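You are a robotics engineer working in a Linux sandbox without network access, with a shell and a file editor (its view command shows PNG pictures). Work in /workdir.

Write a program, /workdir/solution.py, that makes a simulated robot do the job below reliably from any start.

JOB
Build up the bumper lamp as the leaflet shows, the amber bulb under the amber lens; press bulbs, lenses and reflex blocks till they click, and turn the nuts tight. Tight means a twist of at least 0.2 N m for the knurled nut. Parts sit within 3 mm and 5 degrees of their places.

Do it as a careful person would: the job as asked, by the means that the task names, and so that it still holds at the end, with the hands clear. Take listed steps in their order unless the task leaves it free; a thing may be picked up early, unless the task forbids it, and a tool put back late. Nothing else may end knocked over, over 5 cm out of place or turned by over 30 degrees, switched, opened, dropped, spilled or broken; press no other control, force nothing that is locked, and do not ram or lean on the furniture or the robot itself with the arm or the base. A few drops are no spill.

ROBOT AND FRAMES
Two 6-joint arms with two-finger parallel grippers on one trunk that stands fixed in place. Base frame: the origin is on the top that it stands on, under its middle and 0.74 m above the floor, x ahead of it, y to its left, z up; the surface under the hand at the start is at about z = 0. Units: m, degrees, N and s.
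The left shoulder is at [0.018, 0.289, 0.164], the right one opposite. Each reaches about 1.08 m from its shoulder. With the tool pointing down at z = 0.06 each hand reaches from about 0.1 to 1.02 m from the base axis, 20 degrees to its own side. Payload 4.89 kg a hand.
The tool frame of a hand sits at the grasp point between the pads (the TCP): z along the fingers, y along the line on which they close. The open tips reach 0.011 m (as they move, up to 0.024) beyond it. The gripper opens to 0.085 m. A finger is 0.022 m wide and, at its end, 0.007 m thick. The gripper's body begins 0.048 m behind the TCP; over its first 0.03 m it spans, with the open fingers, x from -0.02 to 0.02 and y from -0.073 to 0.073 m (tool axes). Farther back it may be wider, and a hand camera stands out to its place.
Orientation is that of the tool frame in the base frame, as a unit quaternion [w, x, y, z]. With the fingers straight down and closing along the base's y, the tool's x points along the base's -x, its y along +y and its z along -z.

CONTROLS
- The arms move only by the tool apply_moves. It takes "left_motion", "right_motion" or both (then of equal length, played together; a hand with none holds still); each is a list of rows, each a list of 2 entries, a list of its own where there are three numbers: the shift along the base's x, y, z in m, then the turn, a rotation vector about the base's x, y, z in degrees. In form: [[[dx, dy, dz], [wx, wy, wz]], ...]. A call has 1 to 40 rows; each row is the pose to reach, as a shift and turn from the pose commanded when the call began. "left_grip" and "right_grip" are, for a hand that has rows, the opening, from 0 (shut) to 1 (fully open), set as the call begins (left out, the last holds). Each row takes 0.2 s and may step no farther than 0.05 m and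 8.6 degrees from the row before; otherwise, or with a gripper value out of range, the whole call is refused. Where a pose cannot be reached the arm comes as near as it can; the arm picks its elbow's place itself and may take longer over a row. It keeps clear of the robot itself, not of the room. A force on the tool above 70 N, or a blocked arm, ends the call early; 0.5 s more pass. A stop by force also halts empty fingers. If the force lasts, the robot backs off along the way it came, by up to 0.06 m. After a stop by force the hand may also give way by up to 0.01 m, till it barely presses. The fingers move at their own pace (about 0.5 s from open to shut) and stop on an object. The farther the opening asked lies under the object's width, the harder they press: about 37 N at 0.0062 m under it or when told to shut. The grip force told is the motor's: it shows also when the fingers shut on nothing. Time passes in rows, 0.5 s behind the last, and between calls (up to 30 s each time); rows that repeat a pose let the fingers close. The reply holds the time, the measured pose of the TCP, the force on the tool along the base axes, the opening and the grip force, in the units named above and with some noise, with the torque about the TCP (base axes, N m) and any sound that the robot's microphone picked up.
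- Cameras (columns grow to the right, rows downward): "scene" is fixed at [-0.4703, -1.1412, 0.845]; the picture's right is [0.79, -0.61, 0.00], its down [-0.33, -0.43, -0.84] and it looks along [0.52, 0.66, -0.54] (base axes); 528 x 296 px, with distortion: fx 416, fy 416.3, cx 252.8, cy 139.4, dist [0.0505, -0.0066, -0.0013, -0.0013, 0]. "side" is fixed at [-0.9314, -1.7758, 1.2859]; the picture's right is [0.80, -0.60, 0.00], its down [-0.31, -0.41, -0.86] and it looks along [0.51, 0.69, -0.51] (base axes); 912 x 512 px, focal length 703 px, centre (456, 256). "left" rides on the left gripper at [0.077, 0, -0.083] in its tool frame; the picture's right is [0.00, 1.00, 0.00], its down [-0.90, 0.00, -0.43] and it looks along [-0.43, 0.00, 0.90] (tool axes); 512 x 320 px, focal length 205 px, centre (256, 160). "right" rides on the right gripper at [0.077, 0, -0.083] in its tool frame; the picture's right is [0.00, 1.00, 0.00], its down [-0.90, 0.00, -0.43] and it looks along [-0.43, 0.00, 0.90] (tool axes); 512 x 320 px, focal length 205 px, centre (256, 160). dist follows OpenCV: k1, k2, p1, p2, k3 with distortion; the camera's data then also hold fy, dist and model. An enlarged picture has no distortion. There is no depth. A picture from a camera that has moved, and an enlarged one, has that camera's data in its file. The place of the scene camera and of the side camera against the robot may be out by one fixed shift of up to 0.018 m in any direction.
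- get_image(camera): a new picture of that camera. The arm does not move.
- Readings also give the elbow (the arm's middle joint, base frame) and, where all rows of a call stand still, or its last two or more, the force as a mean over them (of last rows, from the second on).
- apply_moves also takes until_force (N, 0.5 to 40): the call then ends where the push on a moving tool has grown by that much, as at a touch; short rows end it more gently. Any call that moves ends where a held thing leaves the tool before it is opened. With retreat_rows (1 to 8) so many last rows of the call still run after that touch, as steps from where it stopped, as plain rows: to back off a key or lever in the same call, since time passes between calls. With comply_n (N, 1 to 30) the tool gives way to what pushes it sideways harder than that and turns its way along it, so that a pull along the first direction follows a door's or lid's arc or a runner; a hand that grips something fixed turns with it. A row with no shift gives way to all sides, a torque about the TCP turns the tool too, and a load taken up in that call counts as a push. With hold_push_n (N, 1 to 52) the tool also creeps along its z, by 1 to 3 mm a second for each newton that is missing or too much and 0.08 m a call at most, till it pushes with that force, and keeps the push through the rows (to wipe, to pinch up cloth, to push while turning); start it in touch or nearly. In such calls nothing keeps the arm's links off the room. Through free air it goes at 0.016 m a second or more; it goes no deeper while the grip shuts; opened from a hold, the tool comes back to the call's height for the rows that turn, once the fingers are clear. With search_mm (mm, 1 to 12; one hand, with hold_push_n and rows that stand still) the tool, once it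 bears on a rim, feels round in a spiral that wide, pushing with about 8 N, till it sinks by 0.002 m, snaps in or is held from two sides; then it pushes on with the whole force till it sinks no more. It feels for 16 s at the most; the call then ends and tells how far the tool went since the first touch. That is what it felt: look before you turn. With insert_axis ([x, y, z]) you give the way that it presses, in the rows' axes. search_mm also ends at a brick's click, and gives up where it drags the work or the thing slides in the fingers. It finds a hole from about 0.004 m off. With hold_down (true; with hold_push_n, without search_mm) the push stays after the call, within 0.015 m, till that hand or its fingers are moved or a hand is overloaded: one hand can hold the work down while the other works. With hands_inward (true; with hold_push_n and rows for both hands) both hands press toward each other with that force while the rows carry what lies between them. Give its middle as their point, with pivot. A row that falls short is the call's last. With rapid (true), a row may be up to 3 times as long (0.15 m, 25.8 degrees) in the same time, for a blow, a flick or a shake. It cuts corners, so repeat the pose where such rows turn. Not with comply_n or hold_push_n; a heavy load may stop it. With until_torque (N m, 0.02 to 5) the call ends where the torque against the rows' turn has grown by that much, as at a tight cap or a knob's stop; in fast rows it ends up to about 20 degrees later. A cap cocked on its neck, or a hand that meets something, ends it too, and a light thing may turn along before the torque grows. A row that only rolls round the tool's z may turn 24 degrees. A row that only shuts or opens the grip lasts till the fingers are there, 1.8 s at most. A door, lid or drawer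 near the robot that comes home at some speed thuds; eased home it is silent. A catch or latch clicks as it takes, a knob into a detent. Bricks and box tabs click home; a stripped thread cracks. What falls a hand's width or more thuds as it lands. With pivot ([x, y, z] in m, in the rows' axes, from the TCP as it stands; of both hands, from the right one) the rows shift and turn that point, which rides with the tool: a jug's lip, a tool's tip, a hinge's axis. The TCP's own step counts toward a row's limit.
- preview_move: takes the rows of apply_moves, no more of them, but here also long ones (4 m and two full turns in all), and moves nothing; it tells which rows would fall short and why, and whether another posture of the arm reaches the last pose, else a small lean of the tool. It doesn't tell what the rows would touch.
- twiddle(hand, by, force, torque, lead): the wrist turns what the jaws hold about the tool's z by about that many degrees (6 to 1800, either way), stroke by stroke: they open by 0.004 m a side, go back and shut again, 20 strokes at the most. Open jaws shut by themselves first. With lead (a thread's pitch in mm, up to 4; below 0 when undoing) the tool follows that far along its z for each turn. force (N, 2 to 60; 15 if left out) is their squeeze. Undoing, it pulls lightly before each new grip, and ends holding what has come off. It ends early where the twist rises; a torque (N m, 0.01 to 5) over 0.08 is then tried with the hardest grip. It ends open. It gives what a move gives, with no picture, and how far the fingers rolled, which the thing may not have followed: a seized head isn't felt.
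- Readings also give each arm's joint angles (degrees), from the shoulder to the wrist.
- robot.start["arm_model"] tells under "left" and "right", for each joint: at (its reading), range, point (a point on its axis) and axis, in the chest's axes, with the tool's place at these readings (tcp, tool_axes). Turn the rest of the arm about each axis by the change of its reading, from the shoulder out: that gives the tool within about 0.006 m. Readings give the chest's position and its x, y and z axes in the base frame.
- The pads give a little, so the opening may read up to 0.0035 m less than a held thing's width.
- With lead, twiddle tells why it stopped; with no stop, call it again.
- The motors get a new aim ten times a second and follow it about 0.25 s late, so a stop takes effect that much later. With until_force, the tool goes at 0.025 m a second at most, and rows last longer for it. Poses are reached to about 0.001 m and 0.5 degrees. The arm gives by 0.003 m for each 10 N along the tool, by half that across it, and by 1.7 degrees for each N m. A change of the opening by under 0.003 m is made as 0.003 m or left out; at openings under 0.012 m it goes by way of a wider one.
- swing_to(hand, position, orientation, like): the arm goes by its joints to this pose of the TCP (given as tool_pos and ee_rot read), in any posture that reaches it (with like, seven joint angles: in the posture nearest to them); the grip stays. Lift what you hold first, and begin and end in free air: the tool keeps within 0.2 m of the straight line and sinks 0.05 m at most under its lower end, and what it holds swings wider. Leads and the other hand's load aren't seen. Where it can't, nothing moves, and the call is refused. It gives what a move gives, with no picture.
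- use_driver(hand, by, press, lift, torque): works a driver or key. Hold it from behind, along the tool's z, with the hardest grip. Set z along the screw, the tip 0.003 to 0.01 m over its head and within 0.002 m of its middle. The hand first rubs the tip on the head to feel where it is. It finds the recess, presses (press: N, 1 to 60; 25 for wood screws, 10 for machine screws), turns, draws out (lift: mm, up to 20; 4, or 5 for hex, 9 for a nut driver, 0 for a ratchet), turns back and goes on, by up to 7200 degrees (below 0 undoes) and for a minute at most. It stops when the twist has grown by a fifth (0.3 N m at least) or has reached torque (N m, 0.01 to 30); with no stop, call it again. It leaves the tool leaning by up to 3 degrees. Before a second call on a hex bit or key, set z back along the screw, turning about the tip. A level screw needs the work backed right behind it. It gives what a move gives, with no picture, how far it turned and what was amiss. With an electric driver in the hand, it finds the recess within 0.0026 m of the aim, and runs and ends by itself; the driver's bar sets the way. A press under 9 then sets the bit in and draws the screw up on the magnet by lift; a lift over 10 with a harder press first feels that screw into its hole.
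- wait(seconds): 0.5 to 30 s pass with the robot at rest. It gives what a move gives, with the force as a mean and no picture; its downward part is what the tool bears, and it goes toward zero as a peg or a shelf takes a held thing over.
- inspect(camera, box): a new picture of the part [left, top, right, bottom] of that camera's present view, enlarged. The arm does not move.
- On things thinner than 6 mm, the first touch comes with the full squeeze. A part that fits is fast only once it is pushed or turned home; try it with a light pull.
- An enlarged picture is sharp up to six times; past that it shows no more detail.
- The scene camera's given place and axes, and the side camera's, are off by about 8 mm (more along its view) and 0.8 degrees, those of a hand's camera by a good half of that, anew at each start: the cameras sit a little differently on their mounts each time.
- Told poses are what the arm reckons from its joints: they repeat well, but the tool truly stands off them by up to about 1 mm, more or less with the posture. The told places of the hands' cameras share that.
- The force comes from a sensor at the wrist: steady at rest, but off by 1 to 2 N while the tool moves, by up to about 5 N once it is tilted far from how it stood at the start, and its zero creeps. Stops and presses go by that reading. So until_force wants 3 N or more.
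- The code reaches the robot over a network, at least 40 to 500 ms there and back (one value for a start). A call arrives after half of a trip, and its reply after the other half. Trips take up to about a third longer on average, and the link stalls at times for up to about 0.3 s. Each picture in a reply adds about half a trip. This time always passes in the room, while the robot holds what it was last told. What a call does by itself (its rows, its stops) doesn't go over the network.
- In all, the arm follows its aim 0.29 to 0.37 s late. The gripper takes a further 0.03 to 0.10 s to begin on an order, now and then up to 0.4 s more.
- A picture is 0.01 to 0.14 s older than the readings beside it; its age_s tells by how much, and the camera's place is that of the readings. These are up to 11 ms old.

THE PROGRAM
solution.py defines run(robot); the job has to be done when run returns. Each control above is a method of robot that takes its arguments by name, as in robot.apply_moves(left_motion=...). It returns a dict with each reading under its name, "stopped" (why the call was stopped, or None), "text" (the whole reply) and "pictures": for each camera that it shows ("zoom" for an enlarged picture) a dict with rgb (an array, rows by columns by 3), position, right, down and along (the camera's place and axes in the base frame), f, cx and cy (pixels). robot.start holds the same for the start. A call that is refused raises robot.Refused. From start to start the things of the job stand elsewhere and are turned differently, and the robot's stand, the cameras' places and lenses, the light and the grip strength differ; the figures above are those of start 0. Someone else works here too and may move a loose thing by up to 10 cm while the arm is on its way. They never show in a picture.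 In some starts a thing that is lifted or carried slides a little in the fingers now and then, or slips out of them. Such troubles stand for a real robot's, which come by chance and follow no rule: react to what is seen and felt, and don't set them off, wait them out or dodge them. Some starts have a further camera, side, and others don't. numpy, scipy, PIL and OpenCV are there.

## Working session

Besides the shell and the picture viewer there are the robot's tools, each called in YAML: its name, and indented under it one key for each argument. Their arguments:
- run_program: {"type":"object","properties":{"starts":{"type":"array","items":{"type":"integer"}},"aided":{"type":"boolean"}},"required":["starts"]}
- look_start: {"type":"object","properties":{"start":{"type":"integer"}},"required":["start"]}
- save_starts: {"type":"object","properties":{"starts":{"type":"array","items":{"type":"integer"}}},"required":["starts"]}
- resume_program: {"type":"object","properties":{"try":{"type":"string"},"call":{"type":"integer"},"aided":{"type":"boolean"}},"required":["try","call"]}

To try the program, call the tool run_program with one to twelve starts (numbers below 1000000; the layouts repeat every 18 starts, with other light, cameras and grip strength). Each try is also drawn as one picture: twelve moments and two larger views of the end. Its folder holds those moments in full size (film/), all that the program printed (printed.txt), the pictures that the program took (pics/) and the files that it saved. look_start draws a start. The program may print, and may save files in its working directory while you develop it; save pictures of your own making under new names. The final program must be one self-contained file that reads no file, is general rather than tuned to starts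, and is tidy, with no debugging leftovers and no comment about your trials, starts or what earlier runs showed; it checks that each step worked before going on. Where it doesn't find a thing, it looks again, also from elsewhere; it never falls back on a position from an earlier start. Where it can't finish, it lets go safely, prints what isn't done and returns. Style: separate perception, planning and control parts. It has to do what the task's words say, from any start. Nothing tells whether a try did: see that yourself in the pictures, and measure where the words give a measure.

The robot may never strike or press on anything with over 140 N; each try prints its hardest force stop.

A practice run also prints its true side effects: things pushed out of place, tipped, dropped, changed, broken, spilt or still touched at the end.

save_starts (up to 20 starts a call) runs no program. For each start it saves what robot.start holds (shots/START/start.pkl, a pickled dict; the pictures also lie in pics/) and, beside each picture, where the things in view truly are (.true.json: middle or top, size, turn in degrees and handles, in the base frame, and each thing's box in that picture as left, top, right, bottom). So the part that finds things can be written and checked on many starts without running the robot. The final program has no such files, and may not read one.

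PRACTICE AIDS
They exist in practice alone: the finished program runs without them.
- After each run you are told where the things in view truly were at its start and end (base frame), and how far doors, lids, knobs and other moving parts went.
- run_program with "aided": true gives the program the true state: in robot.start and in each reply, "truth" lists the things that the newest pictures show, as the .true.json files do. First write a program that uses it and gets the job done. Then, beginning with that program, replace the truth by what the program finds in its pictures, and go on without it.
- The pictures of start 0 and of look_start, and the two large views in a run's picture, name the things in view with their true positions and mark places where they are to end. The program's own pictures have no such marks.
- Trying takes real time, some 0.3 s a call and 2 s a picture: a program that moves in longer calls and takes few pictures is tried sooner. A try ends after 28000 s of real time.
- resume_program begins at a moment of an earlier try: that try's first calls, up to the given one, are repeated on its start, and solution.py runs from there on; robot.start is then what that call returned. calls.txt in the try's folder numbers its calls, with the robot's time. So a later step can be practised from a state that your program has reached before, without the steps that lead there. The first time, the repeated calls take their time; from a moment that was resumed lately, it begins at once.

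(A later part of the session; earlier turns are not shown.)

```bash
cat /tmp/top.txt | tail -8; cd /workdir; wc -l tmp/mock_a.log; grep -v "OK.*\[\]$" tmp/mock_a.log | cut -c1-400; grep -v -E " down False| shut |STATE" runs/029_start222/log.txt | head -70 | cut -c1-150
```

```text
  PID USER      PR  NI    VIRT    RES    SHR S  %CPU  %MEM     TIME+ COMMAND
 9343 agent     20   0  602412 215928  62644 R  48.2   5.3   0:40.19 python3.13
 9355 agent     20   0  595844 209556  62828 R  48.2   5.1   0:42.07 python3.13
 9360 agent     20   0  608452 222140  62840 R  48.2   5.4   0:42.28 python3.13
 9379 agent     20   0  603416 216900  62596 R  48.2   5.3   0:39.06 python3.13
 9318 agent     35  15  479944 165084  53404 R   4.8   4.0   2:20.44 python3.13
    1 root      10 -10   75736  21008   9992 S   0.0   0.5   2:30.38 process_a+
    2 root      20   0       0      0      0 S   0.0   0.0   0:00.00 kthreadd
86 tmp/mock_a.log
8 layout 8 OK calls 556 cpu 80 slips 3 noway 0 [] (collision right hand red lens -0.01318 False)
12 layout 12 OK calls 473 cpu 38 slips 0 noway 0 [] (collision right bezel bezel rest -0.002812 False)
14 layout 15 FAIL 13 calls 591 cpu 77 slips 5 noway 0 [] (let go in the air nut [250.8 -400.1 55.03 179.9 -0.683 0.0079])
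16 layout 17 OK calls 658 cpu 97 slips 8 noway 0 [] (collision right hand amber lens -0.005126 False)
18 layout 1 FAIL 13 calls 582 cpu 69 slips 5 noway 0 [] (let go in the air nut [250.6 299.4 54.86 155.1 90.89 -0.1978])
23 layout 6 FAIL 13 calls 758 cpu 151 slips 13 noway 0 [] (let go in the air nut [250 299.9 54.29 154.6 92.14 -0.7287])
28 layout 11 FAIL 13 calls 487 cpu 58 slips 4 noway 0 [] (CRASH en(t,[o for o in self.things if o is not t and np.linalg.norm(o.at-c)<.4])>gap and box_distance(c,(self.H@shift(0,-.075,0),np.array([.75,.35,.2])))<0
                    ~~~^^^^^^^^^^^^^^^^^^^^^^^^^^^^^^^^^^^^^^^^^^^^^^^^^^^^^^^^^^^^^^^^^^^^^^^^
  File "/workdir/tmp/mock.py", line 22, in pen
    sk=t.skin(); return min([box_distance(sk,b).min() for o in others for b in o.boxes()]+[min(box_distance(o.skin(),b).min() for b in t.boxes()) for o in others if o.kind in KIT])
                        ~~~^^^^^^^^^^^^^^^^^^^^^^^^^^^^^^^^^^^^^^^^^^^^^^^^^^^^^^^^^^^^^^^^^^^^^^^^^^^^^^^^^^^^^^^^^^^^^^^^^^^^^^^^^^^^^^^^^^^^^^^^^^^^^^^^^^^^^^^^^^^^^^^^^^^^^^^^^
ValueError: min() iterable argument is empty
)
29 layout 12 OK calls 455 cpu 42 slips 0 noway 0 [] (collision right bezel bezel rest -0.002749 False)
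31 layout 15 FAIL 13 calls 600 cpu 97 slips 3 noway 0 [] (let go in the air nut [248.7 -99.99 54.54 48.32 -172.9 0.1866])
37 layout 3 OK calls 510 cpu 57 slips 2 noway 0 [] (collision left hand red lens -0.009329 False)
39 layout 5 FAIL 13 calls 532 cpu 84 slips 4 noway 0 [] (let go in the air nut [250 50.27 54.77 127.4 -126.9 -0.3815])
43 layout 9 FAIL 4 calls 317 cpu 16 slips 2 noway 0 ['#316 PRINT Stopped: the clear bulb could not be found. Not fitted: clear bulb, amber bulb, white lens, red lens, amber lens, reflex block, reflex block, bezel, nut, nut.']
48 layout 15 FAIL 13 calls 656 cpu 116 slips 8 noway 0 [] (let go in the air nut [248.7 -100.4 55.12 46.86 -173.5 -0.0023])
54 layout 3 OK calls 782 cpu 181 slips 13 noway 0 [] (collision right hand red lens -0.003612 False)
55 layout 4 FAIL 13 calls 618 cpu 97 slips 8 noway 1 [] (let go in the air nut [250.9 301.1 54.36 -173 47.76 0.473])
56 layout 5 FAIL 4 calls 192 cpu 176 slips 2 noway 1 ['#192 PRINT Stopped: the clear bulb could not be fitted. Not fitted: clear bulb, amber bulb, white lens, red lens, amber lens, reflex block, reflex block, bezel, nut, nut.', '#192 PRINT While clearing the hands: the right arm is hemmed in.'] (out of reach right [242.4 300.2 128.1 72.72 -128.7 22.88])
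63 layout 12 OK calls 462 cpu 49 slips 0 noway 0 [] (collision right bezel bezel rest -0.002579 False)
65 layout 15 FAIL 13 calls 627 cpu 105 slips 4 noway 1 [] (let go in the air nut [248.6 -99.72 54.3 157 -87.89 0.3846])
76 layout 8 OK calls 598 cpu 85 slips 5 noway 1 [] (collision right hand amber lens -0.006256 False)
80 layout 12 OK calls 455 cpu 51 slips 0 noway 0 [] (collision right bezel bezel rest -0.002969 False)
  77 #38 calibration right [-2.0 -3.6 4.8 0.0 -0.0 -0.1] [250.5 150.4 0.3 0.0 -0.0 90.0] 6
  77 #38 (white red amber)
 106 #53 calibration left [-0.2 1.7 -5.2 0.1 0.1 -0.1] [249.0 150.1 0.1 0.0 0.1 89.8] 6
 106 #53 (white red amber)
 117 #53 leaflet (0.38 [503.3 109.5 0.2 -0.0 0.1 -80.5])
 125 #53 bezel (0.79 [374.2 102.4 15.1 0.6 -1.0 99.9])
 138 #53 parts box (0.39 [700.0 -416.3 0.0 -0.0 -0.1 -175.5])
 140 #53 bulb stand None
 150 #53 bezel rest (0.18 [689.1 -286.0 -0.0 0.0 0.0 3.1])
 159 #55 spot [0.32 -0.328 0.012] None
 160 #56 spot [0.284 -0.216 0.012] None
 161 #57 spot [0.384 -0.132 0.012] None
 164 #59 spot [0.048 -0.124 0.012] None
 165 #60 spot [0.144 -0.136 0.012] None
 168 #62 spot [0.592 -0.272 0.012] None
 169 #63 spot [0.528 -0.152 0.012] None
 171 #65 spot [0.576 -0.116 0.012] None
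 178 #66 spot [0.34 0.044 0.012] (reflector 0.0254 0.7733 [375.3 -2.0 17.5 64.4 76.4 76.4])
 180 #67 spot [0.384 0.044 0.012] None
 182 #69 spot [0.608 -0.108 0.012] None
 187 #71 spot [0.1 0.008 0.012] None
 195 #73 spot [0.536 -0.12 0.012] (reflector 0.1886 0.725 [549.5 -111.1 10.1 -0.0 -0.0 92.3])
 196 #74 spot [0.468 -0.224 0.012] None
 199 #76 spot [0.576 -0.344 0.012] None
 205 #78 spot [0.064 -0.32 0.012] None
 209 #80 spot [0.2 0.368 0.012] None
 212 #82 spot [0.368 0.096 0.012] None
 213 #83 spot [0.368 0.152 0.012] None
 214 #83 ===== reflector -64
 248 #106 spot [0.32 -0.328 0.012] (amber lens 0.9069 1 [318.8 -337.4 21.8 78.6 52.8 52.9])
 248 #106 ADD amber lens [318.8 -337.4 21.8 78.6 52.8 52.9] [0.003931 1 -0.002326] (amber lamp lens [0.8108 0.6151 -0.1823] 68 90)
 250 #107 spot [0.284 -0.216 0.012] (nut 0.9351 1 [284.0 -216.6 7.7 -0.0 0.0 -1.7])
 250 #107 ADD nut [284.0 -216.6 7.7 -0.0 0.0 -1.7] [-6.89e-05 -0.0006166 1] (knurled nut [0.9721 0.4118 -0.3172] 19 0)
 253 #109 spot [0.048 -0.124 0.012] (red lens 0.8564 1 [51.8 -125.8 22.0 79.3 51.4 51.2])
 253 #109 ADD red lens [51.8 -125.8 22.0 79.3 51.4 51.2] [0.0003184 1 -0.004621] (red lamp lens [0.8154 0.205 -0.01066] -114 90)
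 256 #110 spot [0.148 -0.128 0.012] (reflex block 0.8062 1 [146.4 -134.3 13.0 -0.2 0.1 155.2])
 256 #110 ADD reflex block [146.4 -134.3 13.0 -0.2 0.1 155.2] [-0.002596 0.00069 1] (red reflex block [1.438 0.6558 -0.04865] 155 0)
 264 #112 spot [0.604 -0.112 0.012] (reflector 0.3745 0.779 [552.2 -113.1 17.5 68.1 71.1 71.1])
 271 #114 spot [0.5522 -0.1131 0.01748] (reflector 0.3658 1 [607.4 -137.1 17.5 89.8 7.8 7.8])
 308 #114 fallen (reflector 0.2148 1 [597.6 -140.4 17.6 28.5 -111.2 -111.1])
 323 #115 spot [0.588 -0.284 0.012] (reflector 0.04732 1 [601.3 -263.3 25.8 -54.9 77.3 54.9])
 326 #117 spot [0.56 -0.112 0.012] (reflector 0.5123 1 [555.4 -123.4 17.5 68.1 71.2 71.1])
 331 #119 spot [0.5554 -0.1234 0.01753] (reflector 0.3609 1 [542.3 -132.5 17.5 86.1 30.9 30.8])
 337 #122 spot [0.5423 -0.1325 0.01752] (reflector 0.6834 1 [539.5 -124.9 17.5 68.3 71.4 71.0])
 337 #122 ADD reflector [539.5 -124.9 17.5 68.3 71.4 71.0] [-0.0002912 1 -0.00562] (knurled nut [70.49 101.1 9.491] 81 0)
 338 #123 spot [0.468 -0.224 0.012] (nut 0.9533 1 [469.4 -225.8 7.7 -0.0 -0.0 0.4])
 338 #123 ADD nut [469.4 -225.8 7.7 -0.0 -0.0 0.4] [0.0001413 -3.069e-05 1] (knurled nut [0.3979 0.1774 -0.3165] 81 0)
 342 #124 spot [0.384 -0.128 0.012] (white lens 0.7141 1 [371.7 -123.8 22.2 89.8 -2.2 -2.3])
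 342 #124 ADD white lens [371.7 -123.8 22.2 89.8 -2.2 -2.3] [-0.001245 1 0.002905] (white lamp lens [0.6657 0.1683 0.1838] 177 90)
 347 #126 spot [0.1 0.008 0.012] (reflex block 0.9228 0.9625 [107.4 11.2 13.0 -0.0 -0.0 102.8])
 347 #126 ADD reflex block [107.4 11.2 13.0 -0.0 -0.0 102.8] [9.789e-05 -0.000583 1] (red reflex block [0.3601 0.2172 0.04428] 103 0)
 351 #128 spot [0.06 -0.324 0.012] None
 357 #130 spot [0.34 0.044 0.012] (amber bulb 0.3183 1 [380.0 45.6 10.0 84.4 35.9 -33.7])
 363 #131 spot [0.368 0.096 0.012] (amber bulb 0.3511 1 [379.7 45.6 10.0 83.9 37.3 -34.5])
 372 #133 spot [0.3797 0.04561 0.009989] (amber bulb 0.2749 1 [377.3 49.1 10.0 5.5 -101.3 -81.3])
 384 #136 spot [0.3797 0.04561 0.009989] (reflector 0.3539 0.8914 [340.9 21.1 17.5 64.5 76.3 76.3])
 433 #136 fallen (reflector 0.3835 0.7376 [347.1 15.3 20.9 73.8 91.7 64.4])
 449 #137 spot [0.384 0.044 0.012] (reflector 0.3748 0.7429 [343.7 4.9 17.5 64.5 76.3 76.3])
 456 #139 spot [0.3437 0.004866 0.01751] (amber bulb 0.3103 0.8056 [372.1 51.1 10.0 -86.3 59.4 -90.7])
 464 #141 spot [0.3437 0.004866 0.01751] (amber bulb 0.2548 0.6681 [363.5 58.2 10.0 -57.7 75.9 57.5])
 513 #141 fallen (reflector 0.2809 0.7889 [348.0 23.3 17.7 73.5 -62.1 -62.3])
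 531 #143 spot [0.204 0.368 0.012] (amber bulb 0.8842 1 [209.6 367.5 10.0 43.7 -83.1 -49.5])
 531 #143 ADD amber bulb [209.6 367.5 10.0 43.7 -83.1 -49.5] [0.5068 0.8621 -0.0008406] (amber bulb [0.5599 0.4614 0.02087] 80 96)
 536 #146 spot [0.124 -0.356 0.012] None
 567 #167 spot [0.592 -0.28 0.012] (clear bulb 0.3032 1 [596.7 -329.5 10.0 -94.8 59.1 -105.9])
 576 #169 spot [0.608 -0.108 0.012] (reflector 0.3634 1 [573.1 -115.5 25.8 -1.9 90.1 1.9])
 581 #171 spot [0.5731 -0.1155 0.02579] (reflector 0.3166 1 [634.2 -128.5 17.5 89.6 9.6 9.6])
 584 #173 spot [0.5731 -0.1155 0.02579] (reflector 0.3163 1 [631.6 -129.1 17.5 89.6 9.6 9.6])
 636 #173 fallen (reflector 0.3695 0.2347 [545.6 -111.7 21.3 87.3 90.8 60.4])
 652 #175 spot [0.064 -0.328 0.012] None
```

```bash
cd /workdir && ls && ls runs | tail -20 && wc -l src/*.py && tail -5 tmp/mock_a.log && pgrep -fa mock.py
```

```text
build.py
exp
lib.py
pics
runs
shots
solution.py
src
src_020
src_022
src_023
src_025
src_026
src_027
src_028
src_029
start0
tmp
026_start46
026_start47
027_start104
027_start116
027_start33
027_start46
027_start51
027_start64
028_start127
028_start129
028_start130
028_start133
028_start142
028_start51
029_start129
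029_start200
029_start211
029_start222
029_start233
029_start51
   162 src/00_head.py
   256 src/10_shape.py
   161 src/20_picture.py
   153 src/25_edges.py
   377 src/30_find.py
   127 src/40_kin.py
   129 src/45_space.py
    70 src/50_world.py
   261 src/55_grasp.py
   159 src/60_control.py
    89 src/65_rig.py
   258 src/70_scout.py
   258 src/80_work.py
    76 src/90_job.py
  2536 total
81 layout 14 OK calls 573 cpu 86 slips 5 noway 0 []
82 layout 15 OK calls 640 cpu 105 slips 4 noway 0 []
83 layout 16 OK calls 638 cpu 145 slips 8 noway 0 []
84 layout 17 OK calls 457 cpu 47 slips 0 noway 0 []
85 layout 0 OK calls 505 cpu 57 slips 3 noway 1 []
```

```bash
cd /workdir && cat src/00_head.py src/20_picture.py
```

```text
"""Builds up the rear bumper lamp: reflectors, bulbs, lenses, reflex blocks, bezel and nuts.

The file has five parts: geometry, part models, perception, planning and control; the job
itself comes last. Lengths are in metres, angles in degrees, poses are 4 x 4 matrices.
"""
import copy
import dataclasses
import functools
import itertools
from dataclasses import dataclass, field

import cv2
import numpy as np
from scipy import ndimage
from scipy.optimize import least_squares
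from scipy.spatial import ConvexHull
from scipy.spatial.transform import Rotation

MM = 0.001
HANDS = ("left", "right")
X, Y, Z = np.eye(3)


class Trouble(Exception):
    """A step did not work out; the text says what was seen or felt."""


class NoWay(Trouble):
    """A move was given up before it began."""


class Stuck(Trouble):
    """A part would not go into its seat from the grasp in which it is held."""


class Lost(Trouble):
    """A part has to be looked for."""

    def __init__(self, thing, text):
        super().__init__(f"the {thing.kind.name} {text}")
        self.thing = thing


# ======================================================================================
# Geometry
# ======================================================================================

def pose(rot=None, at=(0, 0, 0)):
    out = np.eye(4)
    if rot is not None:
        out[:3, :3] = rot
    out[:3, 3] = at
    return out


def shift(*vector):
    return pose(at=np.ravel(vector))


def turn(axis, degrees):
    return pose(Rotation.from_rotvec(np.asarray(axis, float) * degrees, degrees=True).as_matrix())


def raised(p, height):
    return shift(0, 0, height) @ p


def inverse(p):
    return pose(p[:3, :3].T, -p[:3, :3].T @ p[:3, 3])


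def carry(p, points):
    """Points given in the frame p, expressed in its parent frame."""
    return np.asarray(points) @ p[:3, :3].T + p[:3, 3]


def unit(v):
    return v / np.maximum(np.linalg.norm(v, axis=-1, keepdims=True), 1e-12)


def rotvec(rot):
    return Rotation.from_matrix(rot).as_rotvec(degrees=True)


def from_step(step):
    """The pose of a step: three shifts, then a rotation vector."""
    return pose(Rotation.from_rotvec(step[3:], degrees=True).as_matrix(), step[:3])


def to_step(p):
    return np.r_[p[:3, 3], rotvec(p[:3, :3])]


def nudge(p, step):
    """The pose p shifted along, and turned on the spot about, its parent's axes."""
    return pose(from_step(step)[:3, :3] @ p[:3, :3], p[:3, 3] + step[:3])


def step_between(a, b):
    """The step by which nudge takes a to b."""
    return np.r_[b[:3, 3] - a[:3, 3], rotvec(b[:3, :3] @ a[:3, :3].T)]


def gap_between(a, b):
    """How far apart two poses are: (metres, degrees)."""
    step = step_between(a, b)
    return np.linalg.norm(step[:3]), np.linalg.norm(step[3:])


def line_of_poses(a, b, stride, swing):
    """Evenly spaced poses from a (left out) to b."""
    far, angle = gap_between(a, b)
    count = max(1, int(np.ceil(max(far / stride, angle / swing))))
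    step = step_between(a, b)
    return [nudge(a, step * k / count) for k in range(1, count + 1)]


def angle_between(u, v):
    return np.degrees(np.arccos(np.clip(unit(u) @ unit(v), -1, 1)))


def corners(half, centre=(0, 0, 0)):
    return np.array(list(itertools.product((-1, 1), repeat=3))) * np.asarray(half) + centre


def ring(radius, z, count=32):
    a = np.arange(count) * 2 * np.pi / count
    return np.c_[radius * np.cos(a), radius * np.sin(a), np.full(count, z)]


def rectangle(half_x, half_y, z, centre=(0, 0)):
    return np.array([[centre[0] + i * half_x, centre[1] + j * half_y, z]
                     for i, j in ((1, 1), (-1, 1), (-1, -1), (1, -1))], float)


def rounded(half_x, half_y, radius, z):
    arc = ring(radius, z, 16) @ turn(Z, 11.25)[:3, :3].T
    radius *= np.cos(np.radians(11.25))
    return arc + np.sign(arc) * [half_x - radius, half_y - radius, 0]


def level_grid(reach, stride):
    """Level shifts within a circle, nearest first."""
    steps = np.arange(-round(reach / stride), round(reach / stride) + 1) * stride
    grid = np.array([[x, y, 0] for x in steps for y in steps if np.hypot(x, y) <= reach + stride / 2])
    return grid[np.argsort(np.linalg.norm(grid, axis=1), kind="stable")]


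def ball_grid(reach, stride):
    """Shifts within a ball, nearest first."""
    level = level_grid(reach, stride)
    grid = np.concatenate([level + z * Z for z in np.unique(level[:, 0])])
    far = np.linalg.norm(grid, axis=1)
    return grid[np.argsort(far, kind="stable")][:np.sum(far <= reach + stride / 4)]


DOWN = pose(np.diag([-1.0, 1.0, -1.0]))


def tool_at(at, yaw=0.0, lean=0.0):
    """A tool pose: fingers down, the wrist leaning away from the camera's side by lean."""
    return shift(at) @ turn(Z, yaw) @ turn(Y, lean) @ DOWN


# ======================================================================================
# Perception: pictures
# ======================================================================================

WIDE_SIZE = np.array([512, 320])
CAMERA_MOUNT = pose(Rotation.from_euler("xyz", [-25.5, 0, 90], degrees=True).as_matrix(), [0.0768, 0, -0.0836])


def behind_solids(points, eye, solids, slack):
    """Which points are hidden from the eye by convex solids that are shrunk by slack."""
    hidden = np.zeros(len(points), bool)
    for planes in solids:
        slope = (eye - points) @ planes[:, :3].T
        slope[np.abs(slope) < 1e-12] = 1e-12
        cross = -(points @ planes[:, :3].T + planes[:, 3] + slack) / slope
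        enter = np.where(slope < 0, cross, 0).max(axis=1).clip(0)
        leave = np.where(slope > 0, cross, 1).min(axis=1).clip(None, 1)
        hidden |= enter < leave
    return hidden


@functools.cache
def finger_solids(opening):
    """The gripper as convex pieces in the tool frame, for an opening in millimetres."""
    tip, half, hand = fingertip(opening * MM) / MM, opening / 2, Shape()
    for side in (-1, 1):
        hand.solid(corners([11, 3.8, 20], [0, side * (half + 3.8), tip - 20]))
        hand.solid(np.r_[corners([19.5, 9, 7], [0, side * (half + 6), tip - 46]),
                         corners([14, 8, 8], [0, side * (half + 26), tip - 50]),
                         corners([19.5, 30, 8], [0, side * 36, -85])])
    return hand.solid(corners([20, 40, 30], [0, 0, -78])).solids


class View:
    """What a hand's camera can see from one posture of the robot."""

    def __init__(self, camera, focal, tool, opening, rods):
        self.pose, self.f, self.tool, self.opening, self.rods = camera, focal, tool, opening, rods
        self.size, self.centre = WIDE_SIZE, WIDE_SIZE / 2 - 0.5

    @property
    def eye(self):
        return self.pose[:3, 3]

    def project(self, points):
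        local = (points - self.eye) @ self.pose[:3, :3]
        return local[..., :2] / np.maximum(local[..., 2:], 1e-3) * self.f + self.centre

    def rays(self, pixels):
        flat = (np.asarray(pixels, float) - self.centre) / self.f
        return np.concatenate([flat, np.ones_like(flat[..., :1])], axis=-1) @ self.pose[:3, :3].T

    def on_level(self, pixels, height):
        rays = self.rays(pixels)
        return self.eye + rays * (height - self.eye[2]) / rays[..., 2:]

    def scale(self, point):
        """Pixels for each metre at that point."""
        return self.f / ((point - self.eye) @ self.pose[:3, 2])

    def shows(self, points, others=()):
        """Which points are in the picture and hidden neither by the robot nor by other things."""
        pixels = self.project(points)
        seen = np.all((pixels >= 2) & (pixels <= self.size - 3), axis=1)
        seen &= (points - self.eye) @ self.pose[:3, 2] > 0.01
        into = inverse(self.tool)
        fingers = finger_solids(round(self.opening / MM))
        seen[seen] = ~behind_solids(carry(into, points[seen]), carry(into, self.eye), fingers, -0.0012)
        for thing in others:
            outline = self.project(thing.corners(0.002))
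            near = seen & np.all((pixels >= outline.min(axis=0)) & (pixels <= outline.max(axis=0)), axis=1)
            if near.any():
                into = inverse(thing.pose)
                seen[near] = ~behind_solids(carry(into, points[near]), carry(into, self.eye),
                                            thing.kind.shape.solids, -0.0001)
        if seen.any():
            seen[seen] = self._past_rods(points[seen] - self.eye)
        return seen

    def _past_rods(self, sights):
        starts, ends, radii = self.rods
        counts = (np.linalg.norm(ends - starts, axis=1) / radii * 1.5).astype(int) + 2
        beads = np.concatenate([np.linspace(*rod) for rod in zip(starts, ends, counts)]) - self.eye
        ahead = beads @ self.pose[:3, 2] > 0
        beads, radii = beads[ahead], np.repeat(radii, counts)[ahead]
        length, along = np.sum(sights * sights, axis=1)[:, None], sights @ beads.T
        t = np.clip(along / length, 0, 1)
        return np.all(np.sum(beads * beads, axis=1) - 2 * t * along + t * t * length > radii ** 2, axis=1)


class Picture(View):
    """A picture from a hand's camera. The camera's told place is corrected by the fix."""

    def __init__(self, data, fix, hand, tool, opening, rods):
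        axes = Rotation.from_matrix(np.c_[data["right"], data["down"], data["along"]]).as_matrix()
        self.told = pose(axes, data["position"])
        super().__init__(self.told @ fix, data["f"], tool, opening, rods)
        self.hand, self.rgb = hand, np.asarray(data["rgb"])
        self.size, self.centre = np.array(self.rgb.shape[1::-1]), np.array([data["cx"], data["cy"]]) - 0.5
        self.smooth = cv2.GaussianBlur(self.rgb.astype(np.float32), (0, 0), 0.8)

    def pixels(self, stride=1):
        return np.stack(np.meshgrid(*(np.arange(stride // 2, n, stride) for n in self.size)), axis=-1)

    def covered(self, things, margin=0.0):
        """The pixels that the things' boxes cover."""
        mask = np.zeros(self.rgb.shape[:2], np.uint8)
        for thing in things:
            for at, half in thing.boxes():
                points = carry(at, corners(half + margin))
                if np.any((points - self.eye) @ self.pose[:3, 2] > 0.01):
                    hull = cv2.convexHull(self.project(points).clip(-2e4, 2e4).round().astype(np.int32))
                    cv2.fillConvexPoly(mask, hull, 1)
        return mask > 0

    def open_pixels(self, within=None, level=0.0):
        """The pixels that look past the robot at a level (None: at the hand's distance), and into a box if given."""
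        grid = self.pixels(4)
        points = (self.eye + 0.13 * self.rays(grid) if level is None else self.on_level(grid, level)).reshape(-1, 3)
        seen = self.shows(points) & (box_distance(points, within) < 0 if within else True)
        seen = cv2.erode(seen.reshape(grid.shape[:2]).astype(np.uint8), np.ones((3, 3), np.uint8))
        return cv2.resize(seen, tuple(self.size.tolist()), interpolation=cv2.INTER_NEAREST) > 0

    def changes(self, before):
        """The pixels that differ from an earlier picture from the same place."""
        old = look_up(before.smooth, before.project(self.on_level(self.pixels(), 0.01)), cv2.BORDER_REPLICATE)
        old *= np.median((self.smooth + 1) / (old + 1), axis=(0, 1))
        near = np.ones((3, 3), np.uint8)
        beyond = np.maximum(self.smooth - cv2.dilate(old, near), cv2.erode(old, near) - self.smooth)
        return np.max(beyond / (old + 30), axis=2) > 0.11

    def colours(self, bench):
        """Masks by colour, judged against the shade of the pixels that mostly show the bench."""
        u, v = np.moveaxis(self.pixels() / 256 - [1, 0.6], -1, 0).astype(np.float32)
        terms, light = np.stack([np.ones_like(u), u, v, u * u, u * v, v * v], axis=-1), np.log(self.smooth + 2)
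        picked = bench[::4, ::4] if bench[::4, ::4].sum() > 100 else np.ones_like(bench[::4, ::4])
        some_terms, some_light = terms[::4, ::4][picked], light[::4, ::4][picked]
        miss = some_light - np.percentile(some_light, 55, axis=0)
        for width in (0.2, 0.12, 0.08):
            plain = np.abs(miss).max(axis=1) <= max(width, np.percentile(np.abs(miss).max(axis=1), 10))
            rows = some_terms[plain]
            shade = np.linalg.solve(rows.T @ rows + np.diag([0, 3, 3, 10, 10, 10]), rows.T @ some_light[plain])
            miss = some_light - some_terms @ shade
        hue, strength, value = cv2.split(cv2.cvtColor(np.exp(light - terms @ shade).astype(np.float32),
                                                      cv2.COLOR_RGB2HSV))
        plain, strong = strength < 0.25, (strength > 0.5) & (value > 0.18)
        glaring = self.smooth[..., 0] > 240  # the picture cuts off what is brighter
        bright = value > np.where(glaring, 1.1, 1.17)
        return {"red": strong & ((hue < 10) | (hue > 345)),
                "amber": strong & (hue > 14) & (hue < np.where(bright, 52, 33)) & (value > 0.7),
                "brass": strong & (hue > 35) & (hue < 52) & ~bright,
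                "brown": ~plain & (strength < 0.6) & (hue > 25) & (hue < 36),
                "blue": strong & (hue > 195) & (hue < 235),
                "white": plain & bright,
                "pale": plain & (value > 0.6),
                "grey": plain & ((value < 0.7) | (value > 1.25)),
                "dark": plain & (value < 0.7),
                "black": (strength < 0.4) & (value < 0.42),
                "odd": (strength > 0.35) | (value < 0.62) | (value > np.where(glaring, 1.13, 1.22))}
```

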